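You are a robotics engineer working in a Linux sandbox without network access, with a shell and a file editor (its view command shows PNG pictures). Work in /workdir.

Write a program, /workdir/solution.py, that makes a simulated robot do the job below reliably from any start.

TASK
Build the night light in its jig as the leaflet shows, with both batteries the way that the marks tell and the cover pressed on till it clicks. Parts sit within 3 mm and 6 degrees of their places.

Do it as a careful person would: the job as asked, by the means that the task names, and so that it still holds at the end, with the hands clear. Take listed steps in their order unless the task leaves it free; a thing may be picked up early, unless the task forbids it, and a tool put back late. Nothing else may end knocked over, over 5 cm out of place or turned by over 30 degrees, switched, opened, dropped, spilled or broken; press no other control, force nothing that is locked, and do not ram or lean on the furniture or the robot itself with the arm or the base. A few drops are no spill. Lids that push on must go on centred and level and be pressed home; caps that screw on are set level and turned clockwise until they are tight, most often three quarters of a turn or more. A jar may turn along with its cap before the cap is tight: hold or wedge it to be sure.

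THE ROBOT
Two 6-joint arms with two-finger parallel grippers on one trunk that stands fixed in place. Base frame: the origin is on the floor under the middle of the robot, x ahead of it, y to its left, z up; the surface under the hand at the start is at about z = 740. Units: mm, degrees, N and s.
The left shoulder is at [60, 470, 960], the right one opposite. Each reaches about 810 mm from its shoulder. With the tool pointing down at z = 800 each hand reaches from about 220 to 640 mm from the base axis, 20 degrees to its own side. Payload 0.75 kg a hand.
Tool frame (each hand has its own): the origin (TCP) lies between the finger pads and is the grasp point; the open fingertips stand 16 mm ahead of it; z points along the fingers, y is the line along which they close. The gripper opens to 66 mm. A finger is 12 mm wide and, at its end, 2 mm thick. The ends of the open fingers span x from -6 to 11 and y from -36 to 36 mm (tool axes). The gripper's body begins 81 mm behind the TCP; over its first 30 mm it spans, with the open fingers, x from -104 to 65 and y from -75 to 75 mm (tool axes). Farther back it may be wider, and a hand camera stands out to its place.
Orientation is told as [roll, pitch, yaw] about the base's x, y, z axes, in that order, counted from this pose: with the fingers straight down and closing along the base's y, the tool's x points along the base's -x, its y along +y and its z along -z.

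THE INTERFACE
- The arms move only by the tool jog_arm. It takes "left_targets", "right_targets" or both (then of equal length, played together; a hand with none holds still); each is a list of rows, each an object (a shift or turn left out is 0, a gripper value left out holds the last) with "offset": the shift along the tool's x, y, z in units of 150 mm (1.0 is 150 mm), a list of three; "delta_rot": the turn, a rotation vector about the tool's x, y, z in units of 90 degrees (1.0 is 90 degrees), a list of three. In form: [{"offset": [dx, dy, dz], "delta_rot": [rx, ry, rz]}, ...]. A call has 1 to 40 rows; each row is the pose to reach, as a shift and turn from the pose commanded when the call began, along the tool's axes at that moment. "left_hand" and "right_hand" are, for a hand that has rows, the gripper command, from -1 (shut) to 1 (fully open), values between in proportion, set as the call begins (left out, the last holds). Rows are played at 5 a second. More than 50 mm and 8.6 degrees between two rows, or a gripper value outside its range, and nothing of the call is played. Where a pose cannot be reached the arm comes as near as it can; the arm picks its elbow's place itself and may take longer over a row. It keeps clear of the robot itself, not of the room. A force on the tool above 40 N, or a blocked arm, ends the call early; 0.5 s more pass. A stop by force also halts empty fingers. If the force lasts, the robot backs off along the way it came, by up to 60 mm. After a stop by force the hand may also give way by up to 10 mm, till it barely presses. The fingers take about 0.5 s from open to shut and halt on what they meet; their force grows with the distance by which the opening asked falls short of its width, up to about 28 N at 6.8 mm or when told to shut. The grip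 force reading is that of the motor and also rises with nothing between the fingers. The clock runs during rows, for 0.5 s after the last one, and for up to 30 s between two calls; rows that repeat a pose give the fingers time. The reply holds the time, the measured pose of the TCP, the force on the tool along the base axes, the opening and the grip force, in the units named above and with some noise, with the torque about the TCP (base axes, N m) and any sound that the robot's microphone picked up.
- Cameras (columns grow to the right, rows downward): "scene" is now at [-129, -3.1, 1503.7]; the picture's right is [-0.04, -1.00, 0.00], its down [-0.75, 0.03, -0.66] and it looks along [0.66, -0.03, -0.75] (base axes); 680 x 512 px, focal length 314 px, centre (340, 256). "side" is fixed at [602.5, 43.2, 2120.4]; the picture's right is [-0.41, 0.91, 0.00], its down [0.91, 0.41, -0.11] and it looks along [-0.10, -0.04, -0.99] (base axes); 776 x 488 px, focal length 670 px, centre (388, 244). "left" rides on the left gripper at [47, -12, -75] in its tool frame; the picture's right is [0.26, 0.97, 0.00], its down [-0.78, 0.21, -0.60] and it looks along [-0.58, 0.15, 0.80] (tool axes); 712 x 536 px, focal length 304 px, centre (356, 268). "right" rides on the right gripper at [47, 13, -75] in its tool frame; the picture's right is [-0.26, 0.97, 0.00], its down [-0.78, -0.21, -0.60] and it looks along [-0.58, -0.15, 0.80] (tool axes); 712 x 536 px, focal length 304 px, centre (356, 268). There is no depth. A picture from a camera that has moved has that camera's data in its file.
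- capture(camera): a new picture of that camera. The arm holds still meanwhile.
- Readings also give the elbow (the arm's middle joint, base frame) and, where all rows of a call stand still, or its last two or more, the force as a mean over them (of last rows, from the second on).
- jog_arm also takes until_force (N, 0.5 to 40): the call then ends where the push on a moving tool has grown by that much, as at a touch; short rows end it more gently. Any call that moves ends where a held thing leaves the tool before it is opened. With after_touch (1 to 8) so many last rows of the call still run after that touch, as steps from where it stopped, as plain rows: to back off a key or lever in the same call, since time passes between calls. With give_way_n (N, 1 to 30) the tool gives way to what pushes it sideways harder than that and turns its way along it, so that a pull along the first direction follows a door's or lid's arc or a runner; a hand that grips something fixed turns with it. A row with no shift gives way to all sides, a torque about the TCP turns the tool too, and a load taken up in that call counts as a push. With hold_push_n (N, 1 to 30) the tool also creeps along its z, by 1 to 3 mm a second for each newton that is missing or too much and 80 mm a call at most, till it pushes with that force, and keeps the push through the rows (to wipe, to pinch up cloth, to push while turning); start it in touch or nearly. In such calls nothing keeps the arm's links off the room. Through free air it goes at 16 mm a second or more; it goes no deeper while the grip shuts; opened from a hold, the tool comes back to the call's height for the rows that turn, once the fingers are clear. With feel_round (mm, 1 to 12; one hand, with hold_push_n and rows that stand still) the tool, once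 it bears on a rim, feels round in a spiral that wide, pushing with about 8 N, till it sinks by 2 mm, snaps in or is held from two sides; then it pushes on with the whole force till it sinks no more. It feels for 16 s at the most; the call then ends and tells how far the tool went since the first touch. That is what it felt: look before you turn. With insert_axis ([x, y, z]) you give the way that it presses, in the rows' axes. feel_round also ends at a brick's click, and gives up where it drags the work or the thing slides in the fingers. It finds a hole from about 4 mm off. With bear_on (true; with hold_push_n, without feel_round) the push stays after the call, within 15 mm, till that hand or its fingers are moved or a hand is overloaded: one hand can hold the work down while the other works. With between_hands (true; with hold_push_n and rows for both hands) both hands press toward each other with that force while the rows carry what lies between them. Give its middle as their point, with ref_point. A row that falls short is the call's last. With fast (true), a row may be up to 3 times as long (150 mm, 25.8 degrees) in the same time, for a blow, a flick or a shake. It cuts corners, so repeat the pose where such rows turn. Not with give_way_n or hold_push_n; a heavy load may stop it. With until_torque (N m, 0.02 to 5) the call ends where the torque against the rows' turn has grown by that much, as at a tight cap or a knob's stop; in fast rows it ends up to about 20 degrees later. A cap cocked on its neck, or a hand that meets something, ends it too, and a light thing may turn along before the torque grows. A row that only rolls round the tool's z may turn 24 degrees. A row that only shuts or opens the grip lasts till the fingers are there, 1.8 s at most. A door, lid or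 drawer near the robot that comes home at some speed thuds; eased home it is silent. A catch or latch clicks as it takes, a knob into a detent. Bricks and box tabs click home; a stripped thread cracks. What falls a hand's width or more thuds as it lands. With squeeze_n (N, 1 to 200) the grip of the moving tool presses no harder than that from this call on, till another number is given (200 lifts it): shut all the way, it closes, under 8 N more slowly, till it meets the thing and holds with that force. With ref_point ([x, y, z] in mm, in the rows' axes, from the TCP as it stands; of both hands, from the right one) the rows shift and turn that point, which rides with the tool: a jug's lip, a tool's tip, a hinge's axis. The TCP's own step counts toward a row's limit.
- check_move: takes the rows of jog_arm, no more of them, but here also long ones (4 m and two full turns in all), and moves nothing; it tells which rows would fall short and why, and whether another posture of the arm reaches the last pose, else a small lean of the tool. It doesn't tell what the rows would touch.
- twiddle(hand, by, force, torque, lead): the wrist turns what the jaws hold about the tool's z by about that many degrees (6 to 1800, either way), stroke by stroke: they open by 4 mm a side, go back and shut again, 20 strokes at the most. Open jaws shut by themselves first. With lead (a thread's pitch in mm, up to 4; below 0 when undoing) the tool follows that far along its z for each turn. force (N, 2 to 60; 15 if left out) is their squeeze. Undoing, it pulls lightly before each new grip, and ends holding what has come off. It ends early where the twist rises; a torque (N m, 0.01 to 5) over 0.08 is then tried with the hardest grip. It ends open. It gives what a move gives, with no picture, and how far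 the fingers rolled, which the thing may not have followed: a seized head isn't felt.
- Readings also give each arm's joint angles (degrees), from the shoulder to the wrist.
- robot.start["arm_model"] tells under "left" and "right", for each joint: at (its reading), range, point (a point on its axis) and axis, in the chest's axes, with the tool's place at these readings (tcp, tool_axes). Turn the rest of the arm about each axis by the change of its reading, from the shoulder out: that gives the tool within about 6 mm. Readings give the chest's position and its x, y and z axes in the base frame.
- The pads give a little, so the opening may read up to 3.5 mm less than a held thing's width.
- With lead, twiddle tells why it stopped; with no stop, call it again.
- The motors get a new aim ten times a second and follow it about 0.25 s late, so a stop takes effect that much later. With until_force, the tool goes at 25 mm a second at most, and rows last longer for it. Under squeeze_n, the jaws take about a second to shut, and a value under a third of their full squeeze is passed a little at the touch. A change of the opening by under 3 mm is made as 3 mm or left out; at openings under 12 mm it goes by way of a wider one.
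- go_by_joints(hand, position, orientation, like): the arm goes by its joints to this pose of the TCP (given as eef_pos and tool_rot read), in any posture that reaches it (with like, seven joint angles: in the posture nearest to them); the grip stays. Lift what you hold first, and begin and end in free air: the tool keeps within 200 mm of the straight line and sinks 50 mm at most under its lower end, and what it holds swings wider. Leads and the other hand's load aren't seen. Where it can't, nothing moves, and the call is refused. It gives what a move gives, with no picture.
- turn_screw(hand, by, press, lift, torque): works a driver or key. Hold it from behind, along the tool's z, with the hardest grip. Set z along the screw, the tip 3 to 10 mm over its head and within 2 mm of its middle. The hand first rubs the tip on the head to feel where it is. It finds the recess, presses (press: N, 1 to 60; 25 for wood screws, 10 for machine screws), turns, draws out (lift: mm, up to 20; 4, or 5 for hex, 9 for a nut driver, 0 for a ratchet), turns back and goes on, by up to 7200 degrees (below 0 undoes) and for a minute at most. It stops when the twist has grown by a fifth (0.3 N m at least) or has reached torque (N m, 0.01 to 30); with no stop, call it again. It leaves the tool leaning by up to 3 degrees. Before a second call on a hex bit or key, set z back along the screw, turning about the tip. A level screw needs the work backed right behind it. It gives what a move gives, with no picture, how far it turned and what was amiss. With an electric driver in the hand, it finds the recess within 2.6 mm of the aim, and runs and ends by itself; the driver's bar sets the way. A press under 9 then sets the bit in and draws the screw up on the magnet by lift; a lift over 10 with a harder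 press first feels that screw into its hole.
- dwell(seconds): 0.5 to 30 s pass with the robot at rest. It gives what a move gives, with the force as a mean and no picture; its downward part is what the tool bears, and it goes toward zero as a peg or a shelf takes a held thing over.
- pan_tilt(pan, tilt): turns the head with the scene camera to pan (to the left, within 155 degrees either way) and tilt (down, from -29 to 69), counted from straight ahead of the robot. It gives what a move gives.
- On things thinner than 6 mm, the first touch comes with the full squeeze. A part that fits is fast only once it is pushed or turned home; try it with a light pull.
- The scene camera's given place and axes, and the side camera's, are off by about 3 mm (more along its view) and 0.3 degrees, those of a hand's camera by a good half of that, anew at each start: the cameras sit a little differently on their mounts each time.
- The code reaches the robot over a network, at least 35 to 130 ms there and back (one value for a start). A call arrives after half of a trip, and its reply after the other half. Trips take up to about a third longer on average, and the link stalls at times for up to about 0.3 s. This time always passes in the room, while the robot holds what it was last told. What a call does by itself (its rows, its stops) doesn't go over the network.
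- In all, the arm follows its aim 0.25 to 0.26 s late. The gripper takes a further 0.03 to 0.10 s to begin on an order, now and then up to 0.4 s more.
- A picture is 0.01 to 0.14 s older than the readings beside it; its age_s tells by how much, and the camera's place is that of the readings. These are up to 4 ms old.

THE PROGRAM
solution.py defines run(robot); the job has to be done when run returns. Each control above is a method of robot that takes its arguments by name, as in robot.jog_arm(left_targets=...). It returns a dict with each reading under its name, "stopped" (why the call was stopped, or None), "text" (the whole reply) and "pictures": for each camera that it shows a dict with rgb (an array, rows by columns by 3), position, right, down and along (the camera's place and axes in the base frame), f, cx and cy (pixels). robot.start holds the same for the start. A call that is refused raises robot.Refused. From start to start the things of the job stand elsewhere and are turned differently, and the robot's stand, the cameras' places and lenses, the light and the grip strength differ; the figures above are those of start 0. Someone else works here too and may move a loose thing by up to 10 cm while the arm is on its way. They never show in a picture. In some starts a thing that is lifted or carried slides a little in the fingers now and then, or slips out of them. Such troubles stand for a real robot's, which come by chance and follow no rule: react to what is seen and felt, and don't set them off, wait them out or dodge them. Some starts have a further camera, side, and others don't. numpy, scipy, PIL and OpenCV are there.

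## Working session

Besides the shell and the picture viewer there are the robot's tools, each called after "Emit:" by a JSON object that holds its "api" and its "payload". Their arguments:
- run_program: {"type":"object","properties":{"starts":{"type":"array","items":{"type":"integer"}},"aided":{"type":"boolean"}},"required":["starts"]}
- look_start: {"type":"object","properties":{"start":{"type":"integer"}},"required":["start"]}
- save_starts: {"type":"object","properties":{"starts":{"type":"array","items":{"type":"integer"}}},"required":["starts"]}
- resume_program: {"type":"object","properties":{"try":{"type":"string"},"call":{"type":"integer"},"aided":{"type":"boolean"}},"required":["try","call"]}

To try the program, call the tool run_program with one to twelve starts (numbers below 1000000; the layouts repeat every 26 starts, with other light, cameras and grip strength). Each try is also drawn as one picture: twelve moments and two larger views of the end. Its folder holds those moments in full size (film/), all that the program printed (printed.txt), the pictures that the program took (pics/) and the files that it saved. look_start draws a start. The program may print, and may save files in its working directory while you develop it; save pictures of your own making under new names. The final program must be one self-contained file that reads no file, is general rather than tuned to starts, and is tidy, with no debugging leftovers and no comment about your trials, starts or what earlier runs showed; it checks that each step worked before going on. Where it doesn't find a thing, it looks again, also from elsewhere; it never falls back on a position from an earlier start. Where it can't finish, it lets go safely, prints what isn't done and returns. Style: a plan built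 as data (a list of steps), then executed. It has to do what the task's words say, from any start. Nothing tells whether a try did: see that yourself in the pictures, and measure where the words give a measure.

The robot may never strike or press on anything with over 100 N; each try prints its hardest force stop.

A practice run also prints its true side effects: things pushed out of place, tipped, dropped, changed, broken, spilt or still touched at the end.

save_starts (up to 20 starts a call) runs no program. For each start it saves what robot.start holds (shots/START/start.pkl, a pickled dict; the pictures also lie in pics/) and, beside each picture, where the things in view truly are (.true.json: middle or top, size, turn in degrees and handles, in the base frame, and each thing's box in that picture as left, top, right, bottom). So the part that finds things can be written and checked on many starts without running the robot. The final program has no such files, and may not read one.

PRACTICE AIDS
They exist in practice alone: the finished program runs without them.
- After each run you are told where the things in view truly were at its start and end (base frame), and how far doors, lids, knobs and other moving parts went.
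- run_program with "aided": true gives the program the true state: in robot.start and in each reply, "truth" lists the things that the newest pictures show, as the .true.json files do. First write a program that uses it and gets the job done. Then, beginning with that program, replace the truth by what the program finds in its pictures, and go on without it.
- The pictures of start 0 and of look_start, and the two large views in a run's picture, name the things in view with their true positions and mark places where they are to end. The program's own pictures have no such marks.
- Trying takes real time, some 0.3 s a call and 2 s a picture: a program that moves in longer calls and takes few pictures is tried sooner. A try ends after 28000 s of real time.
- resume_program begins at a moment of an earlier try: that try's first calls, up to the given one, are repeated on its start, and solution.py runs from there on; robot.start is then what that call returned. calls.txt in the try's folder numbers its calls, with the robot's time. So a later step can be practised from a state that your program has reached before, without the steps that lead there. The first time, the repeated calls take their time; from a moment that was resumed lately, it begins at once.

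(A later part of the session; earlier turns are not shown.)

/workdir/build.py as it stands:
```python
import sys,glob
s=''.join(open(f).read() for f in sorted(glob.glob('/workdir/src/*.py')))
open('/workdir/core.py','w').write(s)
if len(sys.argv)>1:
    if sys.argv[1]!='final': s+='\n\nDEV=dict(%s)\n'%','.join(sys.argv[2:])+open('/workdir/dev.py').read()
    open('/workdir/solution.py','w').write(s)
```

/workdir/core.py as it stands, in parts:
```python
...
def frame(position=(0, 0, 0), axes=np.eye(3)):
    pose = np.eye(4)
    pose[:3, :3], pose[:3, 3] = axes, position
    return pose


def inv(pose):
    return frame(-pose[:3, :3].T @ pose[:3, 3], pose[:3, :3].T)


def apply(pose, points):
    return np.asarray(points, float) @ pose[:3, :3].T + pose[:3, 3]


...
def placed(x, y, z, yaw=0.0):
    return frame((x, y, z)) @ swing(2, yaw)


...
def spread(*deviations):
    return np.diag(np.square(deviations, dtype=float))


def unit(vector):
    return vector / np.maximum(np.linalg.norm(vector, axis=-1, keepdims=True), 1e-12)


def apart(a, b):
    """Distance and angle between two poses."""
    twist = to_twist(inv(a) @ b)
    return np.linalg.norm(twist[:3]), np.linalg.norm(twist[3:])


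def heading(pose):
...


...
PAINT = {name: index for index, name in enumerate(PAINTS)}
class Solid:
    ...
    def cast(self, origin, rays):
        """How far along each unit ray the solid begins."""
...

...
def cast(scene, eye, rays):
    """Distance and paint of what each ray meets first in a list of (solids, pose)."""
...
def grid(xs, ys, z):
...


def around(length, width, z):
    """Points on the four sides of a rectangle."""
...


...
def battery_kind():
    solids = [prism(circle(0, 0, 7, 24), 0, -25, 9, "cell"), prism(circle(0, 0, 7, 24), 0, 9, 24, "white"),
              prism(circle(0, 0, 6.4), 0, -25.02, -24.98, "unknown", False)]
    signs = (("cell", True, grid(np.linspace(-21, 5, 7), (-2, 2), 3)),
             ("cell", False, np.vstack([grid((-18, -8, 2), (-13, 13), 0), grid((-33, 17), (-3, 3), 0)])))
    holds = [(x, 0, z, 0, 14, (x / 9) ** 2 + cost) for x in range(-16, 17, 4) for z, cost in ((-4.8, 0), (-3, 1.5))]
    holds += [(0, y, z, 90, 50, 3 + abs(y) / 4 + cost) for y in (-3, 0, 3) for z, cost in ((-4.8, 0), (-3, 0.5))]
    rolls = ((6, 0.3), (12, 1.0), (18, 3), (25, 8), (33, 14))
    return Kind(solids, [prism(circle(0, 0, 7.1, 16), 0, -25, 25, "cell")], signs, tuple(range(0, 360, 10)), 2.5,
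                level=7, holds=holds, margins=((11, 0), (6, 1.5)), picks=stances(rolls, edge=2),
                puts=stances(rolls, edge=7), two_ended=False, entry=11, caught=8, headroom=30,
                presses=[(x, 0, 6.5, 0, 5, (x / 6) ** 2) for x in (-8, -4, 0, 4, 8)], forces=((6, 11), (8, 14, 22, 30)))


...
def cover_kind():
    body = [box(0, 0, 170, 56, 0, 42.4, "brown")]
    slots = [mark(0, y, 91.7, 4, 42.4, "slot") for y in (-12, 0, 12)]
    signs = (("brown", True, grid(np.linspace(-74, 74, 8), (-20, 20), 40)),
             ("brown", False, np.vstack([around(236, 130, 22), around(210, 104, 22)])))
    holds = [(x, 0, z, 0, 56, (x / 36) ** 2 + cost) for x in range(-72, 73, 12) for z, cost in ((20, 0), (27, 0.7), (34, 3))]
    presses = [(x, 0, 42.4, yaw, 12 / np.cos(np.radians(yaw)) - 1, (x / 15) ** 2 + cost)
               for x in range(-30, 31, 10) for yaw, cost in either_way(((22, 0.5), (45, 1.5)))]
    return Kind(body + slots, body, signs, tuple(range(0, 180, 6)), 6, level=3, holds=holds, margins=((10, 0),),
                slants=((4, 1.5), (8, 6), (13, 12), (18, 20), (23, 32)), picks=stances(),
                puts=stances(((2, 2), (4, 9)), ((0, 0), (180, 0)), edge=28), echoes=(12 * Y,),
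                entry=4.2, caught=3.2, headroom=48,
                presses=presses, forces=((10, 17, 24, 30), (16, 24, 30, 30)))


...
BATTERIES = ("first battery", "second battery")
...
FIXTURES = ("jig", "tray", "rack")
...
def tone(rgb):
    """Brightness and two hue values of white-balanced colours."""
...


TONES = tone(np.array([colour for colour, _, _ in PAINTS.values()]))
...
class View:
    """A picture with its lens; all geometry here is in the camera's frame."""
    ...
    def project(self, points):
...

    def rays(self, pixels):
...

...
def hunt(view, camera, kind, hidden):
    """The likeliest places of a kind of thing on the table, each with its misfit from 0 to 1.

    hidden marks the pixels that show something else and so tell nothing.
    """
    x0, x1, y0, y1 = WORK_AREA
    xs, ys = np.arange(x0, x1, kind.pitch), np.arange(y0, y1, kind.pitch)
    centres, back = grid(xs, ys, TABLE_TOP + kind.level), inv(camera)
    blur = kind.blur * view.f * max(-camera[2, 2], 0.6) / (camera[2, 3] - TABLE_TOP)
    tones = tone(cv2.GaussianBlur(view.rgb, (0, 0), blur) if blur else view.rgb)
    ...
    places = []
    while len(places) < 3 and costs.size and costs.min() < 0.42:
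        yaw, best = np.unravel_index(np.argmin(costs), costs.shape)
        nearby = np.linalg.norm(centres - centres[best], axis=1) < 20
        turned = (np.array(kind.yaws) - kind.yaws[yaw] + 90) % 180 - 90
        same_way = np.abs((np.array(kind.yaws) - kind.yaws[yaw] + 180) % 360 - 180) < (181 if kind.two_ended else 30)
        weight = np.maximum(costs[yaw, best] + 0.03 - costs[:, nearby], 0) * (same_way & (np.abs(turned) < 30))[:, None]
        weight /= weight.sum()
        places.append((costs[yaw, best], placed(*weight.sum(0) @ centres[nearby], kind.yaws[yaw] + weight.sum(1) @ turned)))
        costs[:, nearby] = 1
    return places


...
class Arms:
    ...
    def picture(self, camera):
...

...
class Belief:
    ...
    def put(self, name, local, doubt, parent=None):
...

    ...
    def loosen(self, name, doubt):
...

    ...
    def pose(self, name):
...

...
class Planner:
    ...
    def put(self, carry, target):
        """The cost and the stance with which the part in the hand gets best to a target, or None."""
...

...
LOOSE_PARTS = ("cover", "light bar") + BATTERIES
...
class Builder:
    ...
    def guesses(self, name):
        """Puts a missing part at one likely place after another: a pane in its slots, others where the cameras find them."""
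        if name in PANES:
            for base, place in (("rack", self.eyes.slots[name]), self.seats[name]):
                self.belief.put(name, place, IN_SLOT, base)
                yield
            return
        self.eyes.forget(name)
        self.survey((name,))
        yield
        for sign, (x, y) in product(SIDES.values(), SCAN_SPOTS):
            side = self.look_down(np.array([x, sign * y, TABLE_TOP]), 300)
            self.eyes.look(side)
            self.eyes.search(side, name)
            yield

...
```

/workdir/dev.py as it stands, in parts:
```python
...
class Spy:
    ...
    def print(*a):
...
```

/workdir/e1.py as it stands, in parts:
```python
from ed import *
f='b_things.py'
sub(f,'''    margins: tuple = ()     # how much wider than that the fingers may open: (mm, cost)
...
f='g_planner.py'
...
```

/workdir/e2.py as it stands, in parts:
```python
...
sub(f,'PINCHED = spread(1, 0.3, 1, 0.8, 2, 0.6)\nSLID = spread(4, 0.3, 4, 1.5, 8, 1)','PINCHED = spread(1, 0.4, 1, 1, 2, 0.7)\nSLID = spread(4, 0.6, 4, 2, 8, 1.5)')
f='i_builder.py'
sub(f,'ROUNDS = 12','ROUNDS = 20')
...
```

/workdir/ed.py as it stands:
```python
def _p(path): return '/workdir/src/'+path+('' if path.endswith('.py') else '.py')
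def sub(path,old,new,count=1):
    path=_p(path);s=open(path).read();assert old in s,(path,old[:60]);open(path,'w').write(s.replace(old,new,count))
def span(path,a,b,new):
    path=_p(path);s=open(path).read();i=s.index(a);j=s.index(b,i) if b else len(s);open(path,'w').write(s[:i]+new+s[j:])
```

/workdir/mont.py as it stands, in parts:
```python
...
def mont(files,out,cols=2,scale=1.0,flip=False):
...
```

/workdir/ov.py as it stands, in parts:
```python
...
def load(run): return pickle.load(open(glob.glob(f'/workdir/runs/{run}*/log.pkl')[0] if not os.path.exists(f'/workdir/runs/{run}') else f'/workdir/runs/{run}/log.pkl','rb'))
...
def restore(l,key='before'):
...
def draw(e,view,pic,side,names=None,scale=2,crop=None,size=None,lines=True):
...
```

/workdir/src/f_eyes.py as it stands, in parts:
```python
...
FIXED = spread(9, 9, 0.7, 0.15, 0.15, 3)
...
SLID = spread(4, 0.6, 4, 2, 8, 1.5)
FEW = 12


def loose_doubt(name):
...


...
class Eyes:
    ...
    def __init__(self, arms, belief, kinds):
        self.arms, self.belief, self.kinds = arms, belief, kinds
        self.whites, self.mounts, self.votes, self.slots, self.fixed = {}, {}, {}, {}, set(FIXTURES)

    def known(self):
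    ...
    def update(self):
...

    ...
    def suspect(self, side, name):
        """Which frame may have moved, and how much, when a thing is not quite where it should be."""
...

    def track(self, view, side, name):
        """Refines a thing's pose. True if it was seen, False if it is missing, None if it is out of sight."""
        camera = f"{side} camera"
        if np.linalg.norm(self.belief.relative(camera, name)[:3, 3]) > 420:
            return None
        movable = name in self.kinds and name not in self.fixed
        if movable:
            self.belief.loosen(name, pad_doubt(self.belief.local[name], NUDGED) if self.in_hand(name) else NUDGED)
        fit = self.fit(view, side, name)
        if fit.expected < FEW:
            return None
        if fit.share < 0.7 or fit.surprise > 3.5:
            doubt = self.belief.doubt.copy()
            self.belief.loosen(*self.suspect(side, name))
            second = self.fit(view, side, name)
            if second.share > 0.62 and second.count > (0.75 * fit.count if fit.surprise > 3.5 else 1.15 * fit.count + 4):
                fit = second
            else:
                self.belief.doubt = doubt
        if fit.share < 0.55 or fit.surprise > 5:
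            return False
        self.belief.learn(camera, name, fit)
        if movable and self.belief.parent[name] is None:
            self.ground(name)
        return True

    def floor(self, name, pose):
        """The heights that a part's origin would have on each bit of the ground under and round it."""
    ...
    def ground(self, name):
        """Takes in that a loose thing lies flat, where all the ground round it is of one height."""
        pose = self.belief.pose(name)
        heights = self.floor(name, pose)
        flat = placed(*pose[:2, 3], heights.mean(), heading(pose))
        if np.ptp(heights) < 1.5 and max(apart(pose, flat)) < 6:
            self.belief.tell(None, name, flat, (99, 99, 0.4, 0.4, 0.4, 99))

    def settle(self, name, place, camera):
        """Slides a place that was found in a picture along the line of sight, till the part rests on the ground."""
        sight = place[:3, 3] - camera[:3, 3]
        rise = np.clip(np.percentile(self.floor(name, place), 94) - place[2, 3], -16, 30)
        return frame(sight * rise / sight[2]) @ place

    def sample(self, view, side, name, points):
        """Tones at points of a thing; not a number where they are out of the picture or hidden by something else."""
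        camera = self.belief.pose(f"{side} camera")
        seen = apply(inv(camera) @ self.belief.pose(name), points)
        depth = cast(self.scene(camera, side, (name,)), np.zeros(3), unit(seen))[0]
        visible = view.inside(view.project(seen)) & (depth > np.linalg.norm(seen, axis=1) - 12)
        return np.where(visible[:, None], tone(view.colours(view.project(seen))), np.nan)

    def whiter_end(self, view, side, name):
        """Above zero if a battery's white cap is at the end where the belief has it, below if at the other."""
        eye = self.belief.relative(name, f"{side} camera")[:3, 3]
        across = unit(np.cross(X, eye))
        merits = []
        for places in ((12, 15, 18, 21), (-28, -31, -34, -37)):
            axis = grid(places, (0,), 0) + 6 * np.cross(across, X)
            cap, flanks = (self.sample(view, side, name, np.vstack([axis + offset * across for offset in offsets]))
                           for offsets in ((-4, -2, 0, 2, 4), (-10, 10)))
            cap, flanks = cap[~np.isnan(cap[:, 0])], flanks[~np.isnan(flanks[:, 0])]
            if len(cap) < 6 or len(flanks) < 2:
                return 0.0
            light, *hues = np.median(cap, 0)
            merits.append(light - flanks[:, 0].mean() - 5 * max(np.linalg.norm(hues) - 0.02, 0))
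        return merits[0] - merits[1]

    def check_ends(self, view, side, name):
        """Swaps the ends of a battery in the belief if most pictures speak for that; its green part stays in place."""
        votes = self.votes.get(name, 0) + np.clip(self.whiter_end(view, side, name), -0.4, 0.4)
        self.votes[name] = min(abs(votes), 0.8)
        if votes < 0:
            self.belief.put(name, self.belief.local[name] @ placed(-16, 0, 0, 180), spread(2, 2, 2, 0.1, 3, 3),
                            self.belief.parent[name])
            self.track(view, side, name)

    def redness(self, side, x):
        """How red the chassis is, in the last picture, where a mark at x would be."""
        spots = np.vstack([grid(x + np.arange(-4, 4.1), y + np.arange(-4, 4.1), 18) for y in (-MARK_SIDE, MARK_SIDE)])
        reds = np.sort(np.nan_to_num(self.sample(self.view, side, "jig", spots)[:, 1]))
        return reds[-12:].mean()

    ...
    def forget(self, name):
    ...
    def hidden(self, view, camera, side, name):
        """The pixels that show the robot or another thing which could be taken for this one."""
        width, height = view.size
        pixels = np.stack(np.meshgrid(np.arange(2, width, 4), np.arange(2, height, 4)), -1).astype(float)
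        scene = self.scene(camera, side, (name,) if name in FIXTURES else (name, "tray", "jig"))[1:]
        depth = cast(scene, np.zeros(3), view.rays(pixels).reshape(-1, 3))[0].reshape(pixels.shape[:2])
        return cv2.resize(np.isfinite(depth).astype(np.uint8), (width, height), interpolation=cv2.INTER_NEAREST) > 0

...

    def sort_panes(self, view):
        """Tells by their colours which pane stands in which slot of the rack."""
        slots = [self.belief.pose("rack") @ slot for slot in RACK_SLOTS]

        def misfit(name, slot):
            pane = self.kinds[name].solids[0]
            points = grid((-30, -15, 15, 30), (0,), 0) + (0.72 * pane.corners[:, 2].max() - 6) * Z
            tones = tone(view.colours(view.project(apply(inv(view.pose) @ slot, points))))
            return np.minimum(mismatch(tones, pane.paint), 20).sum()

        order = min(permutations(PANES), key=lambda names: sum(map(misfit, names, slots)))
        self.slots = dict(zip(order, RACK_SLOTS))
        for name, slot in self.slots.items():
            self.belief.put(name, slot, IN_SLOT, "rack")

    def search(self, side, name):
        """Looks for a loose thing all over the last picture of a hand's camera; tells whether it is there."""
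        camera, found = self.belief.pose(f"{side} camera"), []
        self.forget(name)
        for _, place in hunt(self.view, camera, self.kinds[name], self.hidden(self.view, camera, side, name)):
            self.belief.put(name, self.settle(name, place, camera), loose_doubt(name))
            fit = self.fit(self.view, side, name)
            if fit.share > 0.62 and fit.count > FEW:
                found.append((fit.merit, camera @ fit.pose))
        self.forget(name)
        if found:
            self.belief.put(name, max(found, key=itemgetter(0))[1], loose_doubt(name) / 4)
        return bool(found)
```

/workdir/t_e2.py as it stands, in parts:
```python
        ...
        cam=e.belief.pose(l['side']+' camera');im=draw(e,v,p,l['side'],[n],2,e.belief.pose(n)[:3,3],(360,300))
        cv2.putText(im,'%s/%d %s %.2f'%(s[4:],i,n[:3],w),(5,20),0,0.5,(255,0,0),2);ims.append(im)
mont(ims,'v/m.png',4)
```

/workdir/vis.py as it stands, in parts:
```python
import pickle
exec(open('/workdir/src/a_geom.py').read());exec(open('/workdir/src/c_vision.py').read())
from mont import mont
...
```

View /workdir/v/m.png

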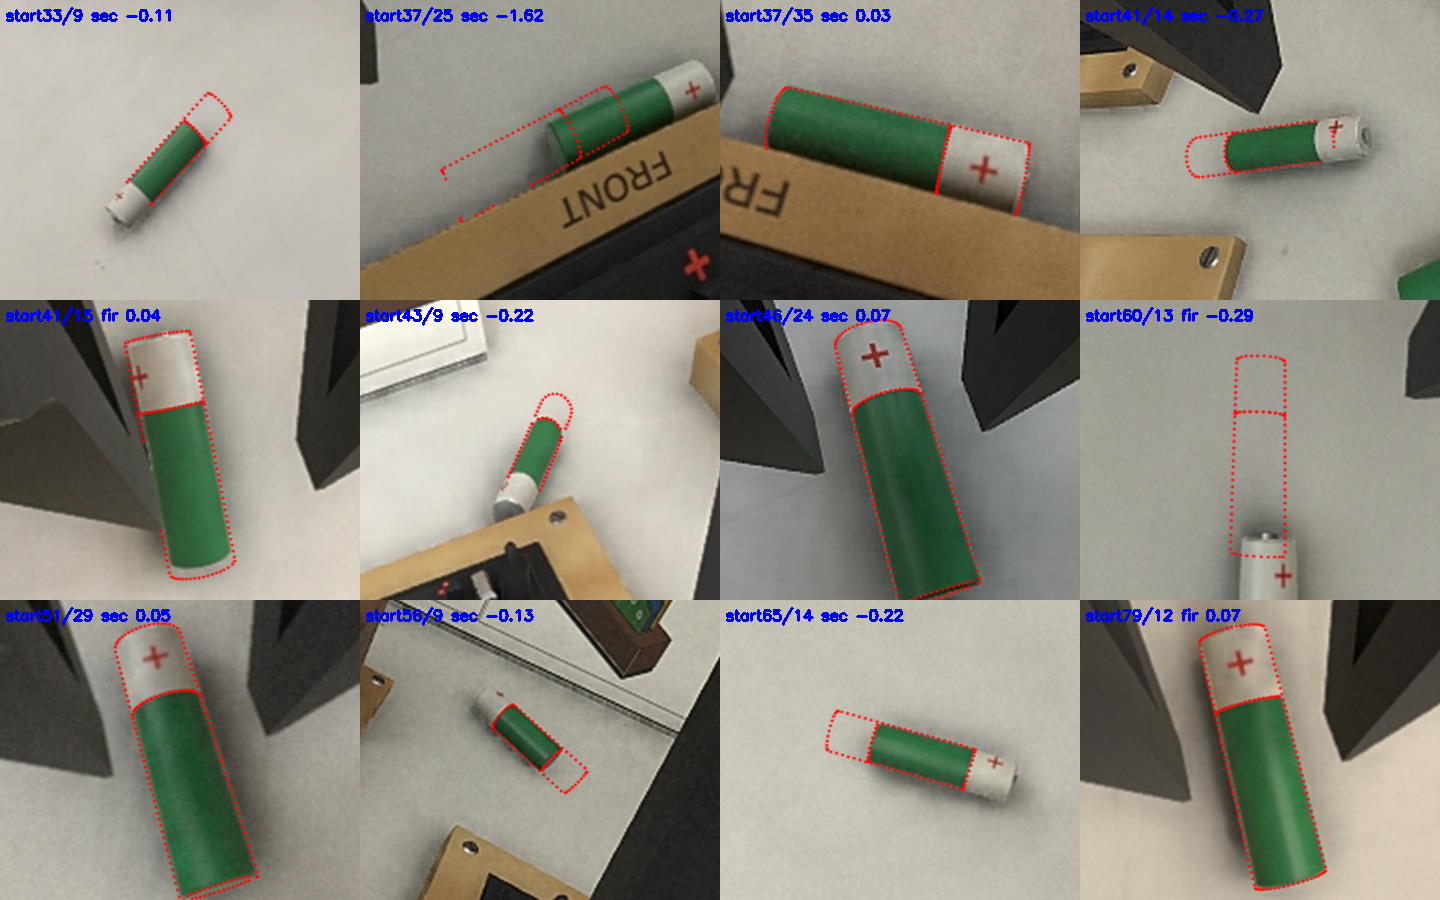

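```bash
cd /workdir && python - <<'E'
from ed import *
span('f_eyes','''        across = unit(np.cross(X, eye))
        merits = []''','''            cap, flanks = cap[~np''','''        across = unit(np.cross(X, eye))
        skin_ = [7 * (np.sin(angle) * across + np.cos(angle) * np.cross(across, X)) for angle in np.linspace(-0.6, 0.6, 5)]
        merits = []
        for places in ((12, 15, 18, 21), (-28, -31, -34, -37)):
            cap, flanks = (self.sample(view, side, name, np.vstack([grid(places, (0,), 0) + shift for shift in shifts]))
                           for shifts in (skin_, (-10 * across, 10 * across)))
''')
sub('f_eyes','skin_ = ','facing = ');sub('f_eyes','(skin_, ','(facing, ')
E
python build.py && python t_ends.py; grep -h '^   gap' runs/02[0-3]*/dev.txt | awk '{print $2}' | sort -n | uniq -c | awk '{printf "%s:%s ",$2,$1}'
```

```text
315 zero 5 pct [-1.39 -0.    0.07  0.2   0.28  0.44  1.01]
022_start37/25:-1.60 023_start62/43:-1.45 023_start62/61:-1.40 023_start62/29:-1.39 023_start62/28:-1.38 023_start62/27:-1.35 023_start62/63:-1.34 023_start62/80:-1.32 022_start60/13:-0.25 023_start65/14:-0.24 022_start41/14:-0.20 023_start56/9:-0.16 022_start43/9:-0.13 022_start33/9:-0.12 023_start62/79:-0.04 023_start62/23:-0.00 023_start62/62:-0.00 023_start62/42:-0.00 023_start62/60:-0.00 023_start62/65:-0.00 023_start62/46:0.00 023_start62/64:0.00 023_start62/26:0.00 023_start62/66:0.00 023_start62/47:0.00 023_start62/44:0.00 023_start62/67:0.00 023_start62/25:0.00 023_start62/22:0.01 023_start62/45:0.04 022_start37/35:0.06 022_start41/28:0.07 022_start37/33:0.07 022_start41/29:0.08 022_start58/23:0.09 022_start58/24:0.10
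62: 9:0.71 10:0.66 11:0.57 12:0.56 21:0.28 22:0.01 23:-0.00 24:0.00 25:0.00 26:0.00 27:-1.35 28:-1.38 29:-1.39 42:-0.00 43:-1.45 44:0.00 45:0.04 46:0.00 47:0.00 60:-0.00 61:-1.40 62:-0.00 63:-1.34 64:0.00 65:-0.00 66:0.00 67:0.00 79:-0.04 80:-1.32
1.6:2 1.7:5 1.8:28 1.9:14 2.0:18 2.1:1 12.2:4 12.3:3 12.4:7 12.5:29 12.6:20 12.7:2 34.6:9 34.7:1 34.8:19 34.9:5 35.0:2 39.9:1 48.4:1 48.6:1 48.8:3 48.9:1 55.2:3 55.3:1 55.4:15 55.5:1 55.6:1 55.7:1 55.8:4 55.9:4 59.8:1 
```

```bash
cd /workdir && cat t_plan.py; python ov.py 023_start66 9 12 lines=1 scale=1.5 at=first size=600x450
```

```text
from offline import *
import sys,resource
def qs(p,c,src,goal):
    if c is None: return ''
    c.base=None
    a=joints_for(c.side,src@c.stance@c.grip)
    leg=p.leg(c.side,c.name,goal,p.kinds[c.name].puts,c.grip[None],release_gap(np.array([c.width])),p.obstacles((c.name,)))
    f=p.cheapest(c.side,c.name,[leg],np.zeros(1));q=joints_for(c.side,leg.tools[f[2][0],0])
    return '[%.0f/%.0f > %.0f/%.0f]'%(a[1],a[2],q[1],q[2])
for i in map(int,sys.argv[1:]):
    s,arms,b,k,e,p,J=setup(i);print('==',i,J)
    t0=time.time()
    bats=sorted([n for n in BATTERIES if n in b.local],key=lambda n:-b.pose(n)[1,3])
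    for n,pose in zip(BATTERIES,[b.pose(n) for n in bats]): b.put(n,pose,FIXED)
    for n,(base,place) in SEATS.items():
        if n not in b.local: continue
        goal=b.pose(base)@place
        src=b.pose(n);c=p.first_carry(n,goal);txt=tell(c)+(qs(p,c,src,goal if c.place is None else c.place) if c else '');worst=c.cost if c else 99
        if c and c.place is not None: b.put(n,c.place,FIXED);r=c.place;c=p.first_carry(n,goal);txt+=' -> '+tell(c)+qs(p,c,r,goal);worst=max(worst,c.cost if c else 99)
        if worst>float(os.environ.get('C',7)): print('  ',n[:8],src[:2,3],'%.0f'%heading(src),txt)
        b.put(n,goal,FIXED)
        if k[n].presses:
            t=p.touch(n,'left')
            if t is None: print('   NO TOUCH',n)
            elif os.environ.get('T'): print('   touch',n,t[0],'tip',apply(t[1],[3,0,16]),'axis',t[1][:3,2]*10,'q',joints_for(t[0],goal@t[1]))
    if time.time()-t0>25: print('   time %.1f'%(time.time()-t0))
```

View /workdir/v/m.png

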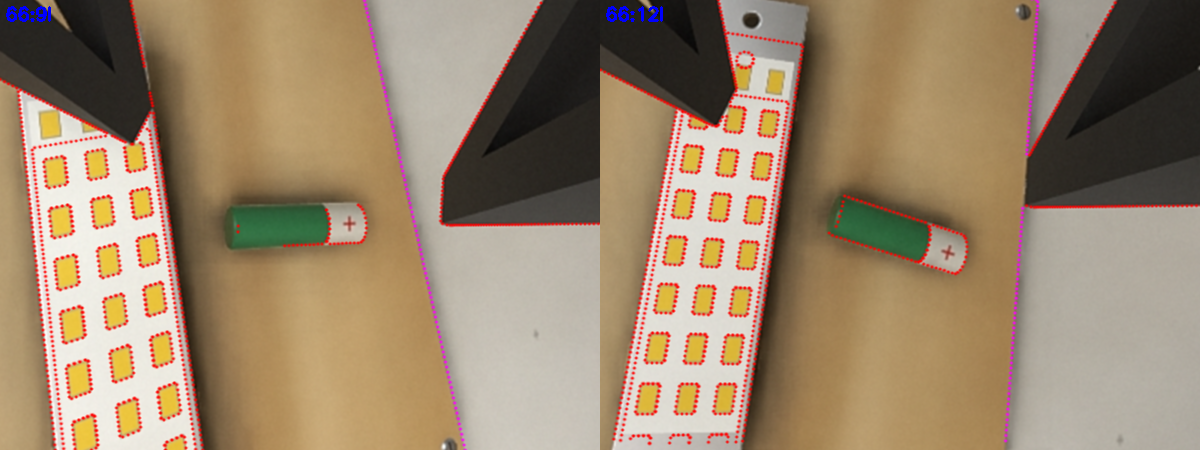

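```bash
cd /workdir && python - <<'E'
from ed import *
# echoes, twin
sub('f_eyes','''        if fit.share < 0.7 or fit.surprise > 3.5:
            doubt = self.belief.doubt.copy()
            self.belief.loosen(*self.suspect(side, name))
            second = self.fit(view, side, name)
            if second.share > 0.62 and second.count > (0.75 * fit.count if fit.surprise > 3.5 else 1.15 * fit.count + 4):
                fit = second
''','''        if fit.share < (0.92 if movable and self.kinds[name].echoes else 0.7) or fit.surprise > 3.5:
            doubt = self.belief.doubt.copy()
            self.belief.loosen(*self.suspect(side, name))
            second = self.fit(view, side, name)
            gain = min(0.15 * fit.count, 0.4 * (fit.expected - fit.count)) + 4 if fit.surprise <= 3.5 else -fit.count / 4
            if second.share > 0.62 and second.count > fit.count + gain:
                fit = second
''')
sub('f_eyes','''        if fit.share < 0.55 or fit.surprise > 5:
            return False
''','''        if fit.share < 0.55 or fit.surprise > 5 or self.is_twin(name, self.belief.pose(camera) @ fit.pose):
            return False
''')
sub('f_eyes','''    def track(self, view, side, name):''','''    def is_twin(self, name, pose):
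        """Whether a battery that seems to be at this pose is only the other one, in its bay."""
        return name in BATTERIES and any(np.linalg.norm(apply(pose, GREEN) - apply(self.belief.pose(other), GREEN)) < 12
                                         for other in self.fixed.intersection(BATTERIES) - {name})

    def track(self, view, side, name):''')
sub('f_eyes','FEW = 12\n','GREEN = -8 * X\nFEW = 12\n')
sub('f_eyes','''        if np.ptp(heights) < 1.5 and max(apart(pose, flat)) < 6:''','''        if np.ptp(heights) < 1.5 and (max(apart(pose, flat)) < 6 or pose[2, 3] < flat[2, 3]):''')
span('f_eyes','    def settle(','    def sample(','''    def settle(self, name, place, camera):
        """Slides a place that was found in a picture along the line of sight, to the heights where the part may rest."""
        sight = place[:3, 3] - camera[:3, 3]
        low, high = np.clip(np.percentile(self.floor(name, place), (30, 94)) - place[2, 3], -16, 30)
        usual = np.clip(0, low, high)
        return [frame(sight * rise / sight[2]) @ place for rise in ((usual, high) if high > usual + 4 else (usual,))]

''')
span('f_eyes','    def check_ends(','    def redness(','''    def swap_ends(self, view, side, name):
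        """Turns a battery end for end in the belief, about the middle of its green part, and tracks it anew."""
        self.belief.put(name, self.belief.local[name] @ placed(*2 * GREEN, 180), spread(2, 2, 2, 0.1, 3, 3),
                        self.belief.parent[name])
        return self.track(view, side, name)

    def check_ends(self, view, side, name):
        """Swaps the ends of a battery if most pictures speak for that."""
        votes = self.votes.get(name, 0) + np.clip(self.whiter_end(view, side, name), -0.4, 0.4)
        self.votes[name] = min(abs(votes), 0.8)
        if votes < 0:
            self.swap_ends(view, side, name)

''')
span('f_eyes','        return cv2.resize(np.isfinite(depth)','    def sort_panes(','''        covered = cv2.dilate(np.isfinite(depth).astype(np.uint8), np.ones((3, 3), np.uint8))
        return cv2.resize(covered, (width, height), interpolation=cv2.INTER_NEAREST) > 0

    def leads(self, view, camera, side, name):
        """The places where a picture may show a thing, the likeliest first."""
        places = hunt(view, camera, self.kinds[name], self.hidden(view, camera, side, name))
        return [lead for place in places for lead in self.settle(name, place, camera)] if self.kinds[name].holds else places

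    def survey(self, names):
        """Finds things roughly with the head camera, and notes their less likely places too."""
        view = View(self.arms.picture("scene"))
        self.update()
        for name in names:
            self.spare_leads[name] = self.leads(view, view.pose, None, name)
            if self.spare_leads[name]:
                self.belief.put(name, self.spare_leads[name].pop(0), FIXED if name in FIXTURES else loose_doubt(name))
                if name == "rack":
                    self.sort_panes(view)

''')
sub('f_eyes','''        for _, place in hunt(self.view, camera, self.kinds[name], self.hidden(self.view, camera, side, name)):
            self.belief.put(name, self.settle(name, place, camera), loose_doubt(name))
            fit = self.fit(self.view, side, name)
            if fit.share > 0.62 and fit.count > FEW:
''','''        for place in self.leads(self.view, camera, side, name):
            self.belief.put(name, place, loose_doubt(name))
            fit = self.fit(self.view, side, name)
            if fit.share > 0.62 and fit.count > FEW and not self.is_twin(name, camera @ fit.pose):
''')
sub('f_eyes','''        self.whites, self.mounts, self.votes, self.slots, self.fixed = {}, {}, {}, {}, set(FIXTURES)
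''','''        self.whites, self.mounts, self.votes, self.slots, self.spare_leads = {}, {}, {}, {}, {}
        self.fixed, self.view = set(FIXTURES), None
''')
sub('c_vision','''"""The likeliest places of a kind of thing on the table, each with its misfit from 0 to 1.''','''"""The places of a kind of thing on the table, the likeliest first.''')
sub('c_vision','''        places.append((costs[yaw, best], placed(*weight.sum(0) @ centres[nearby], kind.yaws[yaw] + weight.sum(1) @ turned)))''','''        places.append(placed(*weight.sum(0) @ centres[nearby], kind.yaws[yaw] + weight.sum(1) @ turned))''')
sub('i_builder','''        self.survey((name,))
        yield
''','''        self.survey((name,))
        yield
        for place in self.eyes.spare_leads[name]:
            self.belief.put(name, place, loose_doubt(name))
            yield
''')
E
cat > t_s2.py <<'E'
from ov import *
import re
if not os.path.exists('sur2.pkl'):
    D={}
    for r in sorted(glob.glob('runs/0[12]*/log.pkl')):
        s=int(r.split('start')[1].split('/')[0]);l=(pickle.load(open(r,'rb'))['looks'] or [dict(side=0)])[0]
        if l['side']=='scene' and l['truth']: D[s]=l
    pickle.dump(D,open('sur2.pkl','wb'))
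D=pickle.load(open('sur2.pkl','rb'));E={}
for s,l in sorted(D.items()):
    e,v,p=restore(l,'before');e.arms.picture=lambda c:p;e.spare_leads={}
    e.survey(FIXTURES+("leaflet",)+LOOSE_PARTS)
    for n in LOOSE_PARTS:
        T=[np.array(t['centre']) for t in l['truth'] if t['name'].split()[-1]==n.split()[-1]]
        if n not in e.belief.local: print(s,n,'MISSING');continue
        c=apply(e.belief.pose(n),[0,0,{'cover':21.2,'light bar':3.5}.get(n,0)]);d=min((c-t for t in T),key=np.linalg.norm) if T else np.zeros(3)
        E.setdefault(n[-3:],[]).append(d)
        if np.linalg.norm(d)>(27 if n in BATTERIES else 16): print(s,n,d,len(T),'spare',[q[:2,3] for q in e.spare_leads[n]])
for n,d in E.items(): print(n,len(d),np.mean(d,0),np.std(d,0),np.abs(d).max(0))
E
python build.py && time python t_s2.py
```

```text
26 cover [-17.64 -12.74   0.2 ] 1 spare [array([615.15, 260.2 ]), array([420.78, 242.4 ]), array([417.16, 240.8 ])]
32 cover [-20.75  -7.89   0.2 ] 1 spare [array([649.57, 268.05]), array([630.46, 252.43])]
32 light bar [  49.78 -172.55   -3.5 ] 1 spare [array([512.09,  91.51]), array([667.56,   8.35])]
39 second battery MISSING
44 cover [-40.7   20.76  -2.8 ] 1 spare [array([659.08, 269.97]), array([711.58, 259.15]), array([706.05, 257.45]), array([604.64, 252.26])]
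45 cover [-30.4   -1.85  -4.8 ] 1 spare [array([628.58, 108.44]), array([597.95, 139.16]), array([647.05, 118.24]), array([641.95, 117.46])]
47 cover [-79.42 -45.79   1.2 ] 1 spare [array([662.49, 288.13]), array([657.29, 286.23]), array([685.21, 300.82]), array([679.85, 298.85])]
47 light bar [  51.47 -169.     -3.5 ] 1 spare [array([466.26,  92.17]), array([547.95, 256.62]), array([520.85, 246.35])]
58 cover [-22.29   0.53   0.2 ] 1 spare [array([629.99, 258.49]), array([640.9 , 276.17])]
58 light bar [-14.   13.   -1.5] 1 spare [array([645.18,  94.16]), array([586., 292.])]
62 cover [-16.46  -1.5    0.2 ] 1 spare [array([445.62, 249.48]), array([596.43, 242.04])]
64 second battery MISSING
ver 39 [-6.31 -1.29 -1.29] [16.17  9.74  1.99] [79.42 45.79  4.8 ]
bar 39 [ 1.5  -7.32 -1.6 ] [12.8  38.33  0.44] [ 51.47 172.55   3.5 ]
ery 76 [-1.54 -0.92 -0.37] [9.29 8.31 1.49] [21.26 24.49  5.9 ]
real	3m19.036s
user	3m46.167s
sys	0m2.080s
```

```bash
cd /workdir && cat > t_s3.py <<'E'
from ov import *
D=pickle.load(open('sur2.pkl','rb'));ims=[]
for s in map(int,sys.argv[1:]):
    l=D[s];e0,_,_=restore(l,'after')
    e,v,p=restore(l,'before');e.arms.picture=lambda c:p;e.spare_leads={}
    e.survey(FIXTURES+("leaflet",)+LOOSE_PARTS)
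    for n in LOOSE_PARTS: print(s,n,'old',e0.belief.pose(n)[:2,3] if n in e0.belief.local else None,'new',e.belief.pose(n)[:2,3] if n in e.belief.local else None,[t['centre'] for t in l['truth'] if t['name'].split()[-1]==n.split()[-1]])
    im=draw(e,v,p,'scene',None,3.5,e.belief.pose('tray')[:3,3]+[0,-40,0],(700,460));cv2.putText(im,str(s),(5,20),0,0.6,(255,0,0),2);ims.append(im)
mont(ims,'v/m.png',2)
E
python t_s3.py 32 44 47 39 64 45
```

```text
32 cover old [662.94 255.56] new [649.25 252.11] [[670.0, 260.0, 769.0]]
32 light bar old [595.99 262.26] new [649.78  87.45] [[600.0, 260.0, 759.0]]
32 first battery old [448.45  89.09] new [448.38  89.08] [[453.0, 90.0, 747.0], [473.0, -106.0, 747.0]]
32 second battery old [ 468.84 -107.77] new [ 468.77 -107.75] [[453.0, 90.0, 747.0], [473.0, -106.0, 747.0]]
44 cover old [712.32 258.66] new [664.3  271.76] [[705.0, 251.0, 767.0]]
44 light bar old [550.6  271.44] new [549.6  270.41] [[550.0, 260.0, 759.0]]
44 first battery old [373.62  -2.2 ] new [373.55  -2.2 ] [[372.0, -8.0, 747.0], [471.0, 149.0, 752.0]]
44 second battery old [473.69 157.01] new [473.61 156.99] [[372.0, -8.0, 747.0], [471.0, 149.0, 752.0]]
47 cover old [603.27 250.57] new [597.58 250.21] [[677.0, 296.0, 768.0]]
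47 light bar old [549.86 261.26] new [601.47  91.  ] [[550.0, 260.0, 759.0]]
47 first battery old [349.88 -21.68] new [349.81 -21.67] [[457.0, 199.0, 755.0], [362.0, -11.0, 747.0]]
47 second battery old [464.45 202.55] new [458.09 200.38] [[457.0, 199.0, 755.0], [362.0, -11.0, 747.0]]
39 cover old [627.58 316.15] new [621.8  314.12] [[620.0, 310.0, 769.0]]
39 light bar old [553.07 319.15] new [549.33 319.73] [[550.0, 310.0, 759.0]]
39 first battery old [356.96 131.55] new [356.89 131.53] [[367.0, 121.0, 747.0], [503.0, 353.0, 755.0]]
39 second battery old [515.88 364.77] new None [[367.0, 121.0, 747.0], [503.0, 353.0, 755.0]]
64 cover old [655.66 141.89] new [654.46 143.33] [[649.0, 140.0, 769.0]]
64 light bar old [552.9  159.98] new [551.8 159.9] [[550.0, 160.0, 759.0]]
64 first battery old [ 477.66 -158.87] new [ 477.58 -158.85] [[572.0, 321.0, 747.0], [477.0, -157.0, 747.0]]
64 second battery old [ 516.19 -423.31] new None [[572.0, 321.0, 747.0], [477.0, -157.0, 747.0]]
45 cover old [602.76 140.08] new [633.6  109.15] [[664.0, 111.0, 769.0]]
45 light bar old [543.67 168.  ] new [542.   158.93] [[550.0, 160.0, 759.0]]
45 first battery old [615.19 278.41] new [615.09 278.37] [[333.0, 159.0, 747.0], [618.0, 276.0, 752.0]]
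45 second battery old [322.95 173.66] new [322.89 173.64] [[333.0, 159.0, 747.0], [618.0, 276.0, 752.0]]
```

View /workdir/v/m.png

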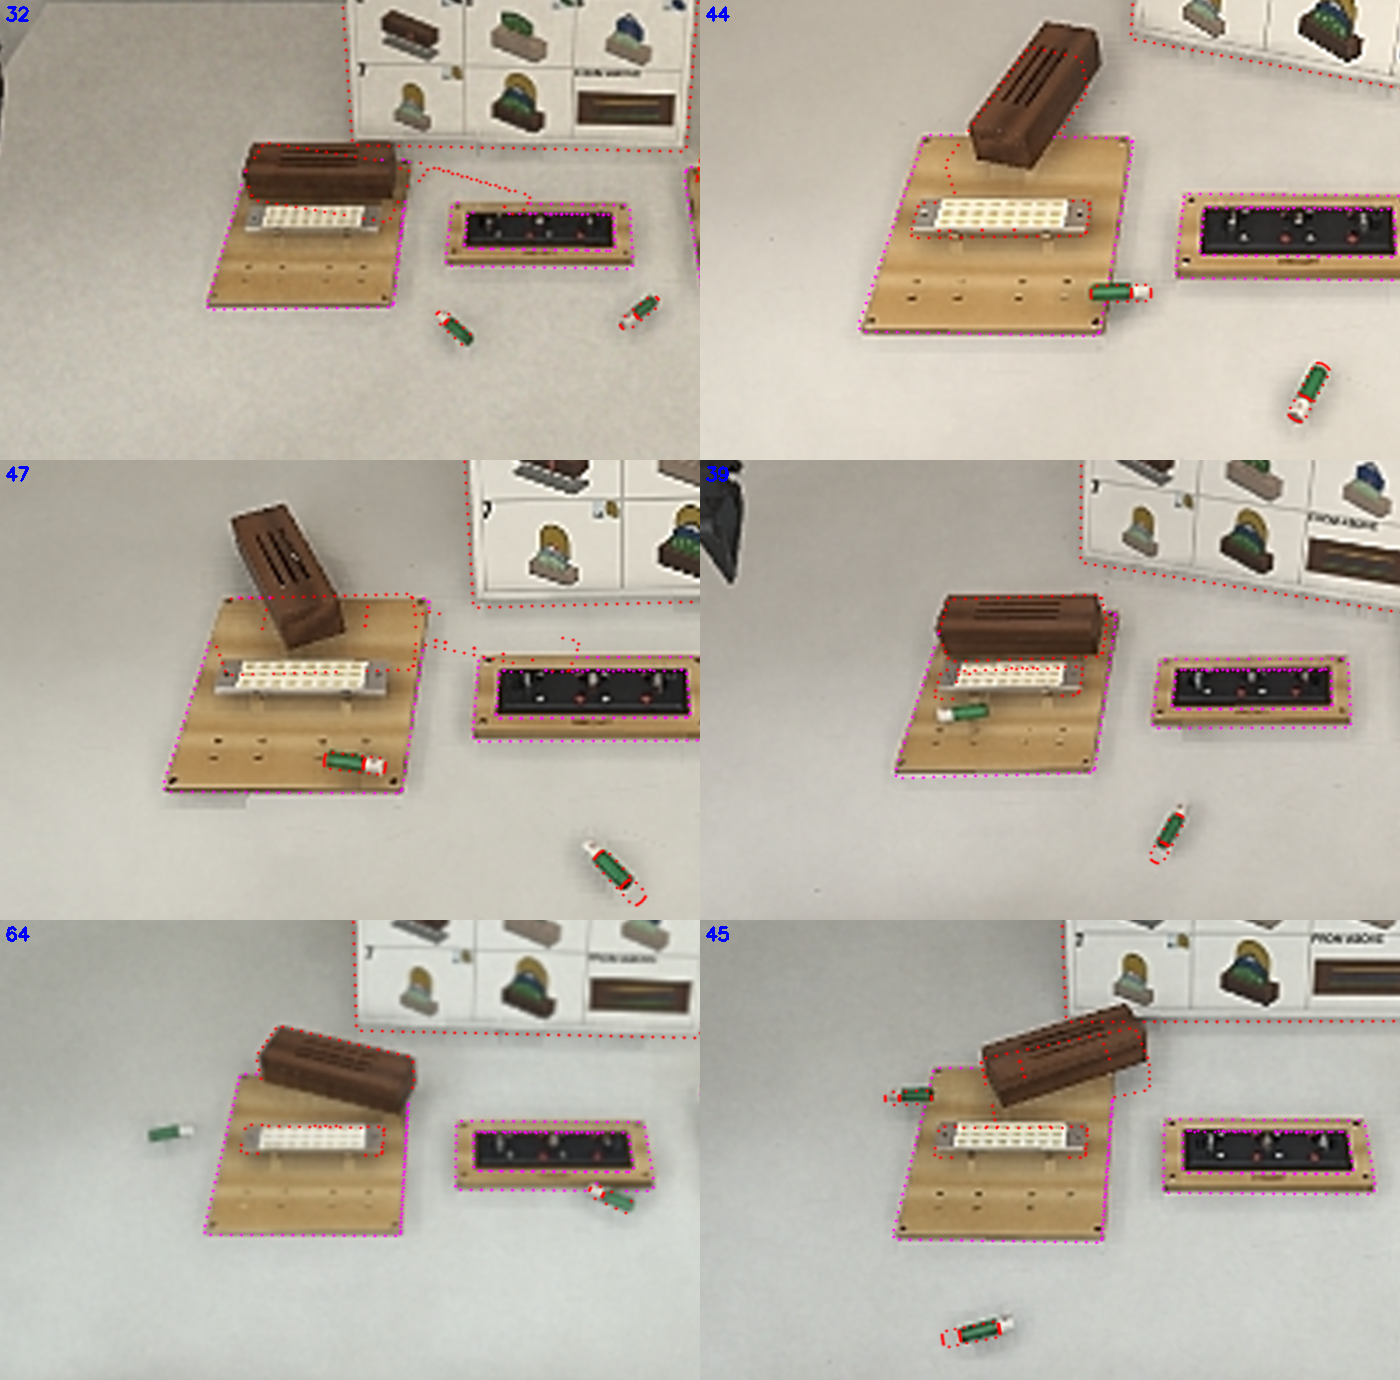

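```bash
cd /workdir && cat > t_s4.py <<'E'
from ov import *
D=pickle.load(open('sur2.pkl','rb'));B=[];C=[];W=[];T=[];G=[]
for s,l in sorted(D.items()):
    e,v,p=restore(l,'after');tn=tone(v.rgb);px=lambda q:np.round(v.project(apply(inv(v.pose),q))).astype(int)
    for t in l['truth']:
        n=t['name']
        if 'battery' in n:
            x,y=px(np.array(t['centre']));w=tn[y-8:y+9,x-8:x+9].reshape(-1,3);B.append(np.median(w[np.argsort(w[:,1])[:24]],0))
        if n.endswith('cover'):
            x,y=px(np.array(t['centre']));C.append(np.median(tn[y-6:y+7,x-6:x+7].reshape(-1,3),0))
    q=px(apply(e.belief.pose('tray'),grid((-85,0,85),(-100,-45),8)));W.append(tn[q[:,1],q[:,0]])
    q=px(grid((350,450),(-500,-300,500),740));T.append(tn[q[:,1],q[:,0]])
np.set_printoptions(precision=3)
for n,a in(('battery',B),('cover',C),('wood',np.vstack(W)),('table',np.vstack(T))): print(n);print(np.percentile(a,[1,10,50,90,99],axis=0).T)
for n in('cell','brown','wood','table','green'): print(n,TONES[PAINT[n]])
E
python t_s4.py
```

```text
battery
[[ 0.208  0.295  0.413  0.503  0.584]
 [-0.196 -0.181 -0.143 -0.104 -0.079]
 [ 0.063  0.083  0.106  0.129  0.146]]
cover
[[-0.016  0.056  0.153  0.253  0.378]
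 [ 0.093  0.098  0.103  0.11   0.113]
 [ 0.048  0.053  0.06   0.065  0.068]]
wood
[[0.242 0.776 0.84  0.889 0.933]
 [0.054 0.058 0.067 0.073 0.1  ]
 [0.052 0.087 0.098 0.103 0.106]]
table
[[ 1.063  1.105  1.181  1.235  1.258]
 [-0.005 -0.003 -0.     0.002  0.006]
 [-0.005 -0.002  0.001  0.004  0.007]]
cell [ 0.148 -0.25   0.155]
brown [0.262 0.123 0.054]
wood [0.728 0.092 0.126]
table [1.03 0.   0.  ]
green [ 0.315 -0.19   0.219]
```

```bash
cd /workdir && python - <<'E'
from ed import *
sub('a_geom','''    "glow":''','''    "walnut": ((0.42, 0.29, 0.22), 0.3, 0.025),
    "moss": ((0.26, 0.50, 0.33), 0.5, 0.055),
    "glow":''')
sub('b_things','''    signs = (("cell", True, grid(np.linspace(-21, 5, 7), (-2, 2), 3)),
             ("cell", False,''','''    signs = (("moss", True, grid(np.linspace(-21, 5, 7), (-2, 2), 3)),
             ("moss", False,''')
sub('b_things','''    signs = (("brown", True, grid(np.linspace(-74, 74, 8), (-20, 20), 40)),
             ("brown", False, np.vstack([around(236, 130, 22), around(210, 104, 22)])))''','''    signs = (("walnut", True, np.vstack([grid(np.linspace(-78, 78, 5), (-21, 21), z) for z in (4, 39)])),
             ("walnut", False, np.vstack([around(236, 130, 22), around(210, 104, 22)])))''')
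span('f_eyes','        depth = cast(scene, np.zeros(3), view.rays(pixels)','    def leads(','''        depth, paint = np.reshape(cast(scene, np.zeros(3), view.rays(pixels).reshape(-1, 3)), (2, *pixels.shape[:2]))
        green = cv2.dilate(np.isin(paint, (PAINT["cell"], PAINT["green"])).astype(np.uint8), np.ones((3, 3), np.uint8))
        return cv2.resize(green | np.isfinite(depth), (width, height), interpolation=cv2.INTER_NEAREST) > 0

''')
E
cat > t_s5.py <<'E'
from ov import *
if not os.path.exists('srch.pkl'):
    D=[]
    for r in sorted(glob.glob('runs/02[1-3]*/log.pkl')):
        s=r.split('/')[1];done=set()
        for i,l in enumerate(pickle.load(open(r,'rb'))['looks']):
            if l['side']=='scene' or 'after' not in l: continue
            for n in LOOSE_PARTS:
                b=l['after']['belief']
                if n not in done and l['tracked'] and n in l['tracked'] and n in b['local'] and b['parent'][n] is None:
                    e,v,p=restore(l,'after');f=e.fit(v,l['side'],n)
                    if f.share>0.8 and f.expected>30: done.add(n);D.append((s,i,n,{k:l[k] for k in('side','pic','after')}))
    pickle.dump(D,open('srch.pkl','wb'))
D=pickle.load(open('srch.pkl','rb'));ok=Counter()
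for s,i,n,l in D[int(sys.argv[1])::2]:
    e,v,p=restore(l,'after');e.view=v;P=e.belief.pose(n);r=e.search(l['side'],n);c=GREEN*(n in BATTERIES)
    d=np.linalg.norm(apply(e.belief.pose(n),c)-apply(P,c)) if r else 999
    ok[n[-3:],d<8]+=1
    if d>=8: print(s,i,n,round(d))
print(ok)
E
python build.py && (python t_s2.py > v/s2.txt 2>&1 & (python t_s5.py 0; python t_s5.py 1) ; wait; cat v/s2.txt)
```

```text
022_start35 9 cover 999
022_start40 43 cover 248
022_start45 28 light bar 999
022_start46 21 cover 10
023_start48 31 cover 39
023_start56 9 light bar 999
023_start64 24 second battery 999
023_start66 9 first battery 10
023_start76 9 light bar 999
Counter({('ery', np.True_): 20, ('bar', np.True_): 13, ('ver', False): 4, ('ver', np.True_): 4, ('bar', False): 3, ('ery', False): 2})
023_start62 9 cover 999
023_start66 9 light bar 14
Counter({('ery', np.True_): 23, ('ver', np.True_): 14, ('bar', np.True_): 6, ('ver', False): 1, ('bar', np.False_): 1})
26 cover [-14.59 -10.01   0.2 ] 1 spare [array([587.98, 248.32]), array([600.81, 233.63])]
37 cover [16.98  4.1  -3.52] 1 spare [array([433.74, 119.02]), array([430.03, 118.23]), array([400.44,  89.49])]
ver 39 [ 0.87  0.55 -1.46] [6.65 4.85 1.97] [16.98 10.52  4.8 ]
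bar 39 [ 0.05  1.44 -1.5 ] [5.09 4.78 0.  ] [12.03 13.7   1.5 ]
ery 78 [-0.51  0.66 -0.36] [7.86 7.96 1.47] [20.95 20.69  5.9 ]
```

```bash
cd /workdir && cat > t_s6.py <<'E'
from ov import *
D=pickle.load(open('srch.pkl','rb'));ims=[];want=[a.split('/') for a in sys.argv[1:]]
for s,i,n,l in D:
    if [s[-2:],str(i),n[:3]] in want:
        e,v,p=restore(l,'after');e.view=v;side=l['side'];cam=e.belief.pose(side+' camera');P=e.belief.pose(n)
        im=draw(e,v,p,side,[n],0.66);cv2.putText(im,'%s/%d %s'%(s[-2:],i,n),(5,20),0,0.6,(255,0,0),2);ims.append(im)
        e.forget(n);print(s,i,n,P[:3,3],heading(P),[(q[:3,3].round(),round(heading(q))) for q in e.leads(v,cam,side,n)])
mont(ims,'v/m.png',3)
E
python t_s6.py 35/9/cov 40/43/cov 45/28/lig 48/31/cov 56/9/lig 64/24/sec 76/9/lig 62/9/cov 46/21/cov
```

```text
022_start35 9 cover [663.26 344.11 743.29] 100.28060766111301 [(array([697., 300., 743.]), 2), (array([688., 301., 748.]), 2), (array([676., 304., 743.]), -3), (array([668., 305., 748.]), -3), (array([664., 291., 743.]), 7), (array([656., 292., 748.]), 7)]
022_start40 43 cover [449.11 216.26 742.83] 74.80753419415923 [(array([549., -28., 743.]), 121), (array([512., -18., 770.]), 121), (array([520., -37., 743.]), 109), (array([506., -33., 754.]), 109), (array([574., -29., 743.]), 148), (array([531., -18., 771.]), 148)]
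022_start45 28 light bar [547.64 163.09 756.6 ] -90.15932695075671 [(array([ 496., -193.,  753.]), -9), (array([626., -12., 754.]), -154), (array([617.,  -6., 759.]), -154), (array([ 510., -193.,  754.]), -172), (array([ 504., -182.,  759.]), -172)]
022_start46 21 cover [ 636.83 -118.11  739.94] 83.88898035607819 [(array([ 649., -117.,  740.]), 44), (array([619., -85., 743.]), 165), (array([598., -89., 759.]), 165), (array([ 625., -110.,  743.]), 50), (array([ 611., -111.,  753.]), 50)]
023_start48 31 cover [345.15  84.21 739.85] 92.06154558696734 [(array([367., 175., 740.]), 75), (array([363., 155., 740.]), 76), (array([355., 127., 740.]), 81)]
023_start56 9 light bar [552.36 257.94 756.56] -90.09401156100361 [(array([643.,  53., 753.]), -5), (array([593.,  87., 753.]), -83), (array([613., 104., 754.]), -123), (array([607., 105., 758.]), -123)]
023_start62 9 cover [624.18 283.12 747.23] 95.93757541708702 [(array([604., 238., 748.]), 22), (array([582., 238., 763.]), 22), (array([566., 264., 748.]), 133), (array([548., 262., 764.]), 133), (array([608., 219., 748.]), 4), (array([587., 222., 763.]), 4)]
023_start64 24 second battery [540.34 -67.84 768.41] -91.11054553746877 []
023_start76 9 light bar [553.28 258.24 755.88] -90.19710484351775 [(array([661.,  88., 752.]), -180), (array([692., 118., 748.]), -80), (array([577., 136., 748.]), 5)]
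```

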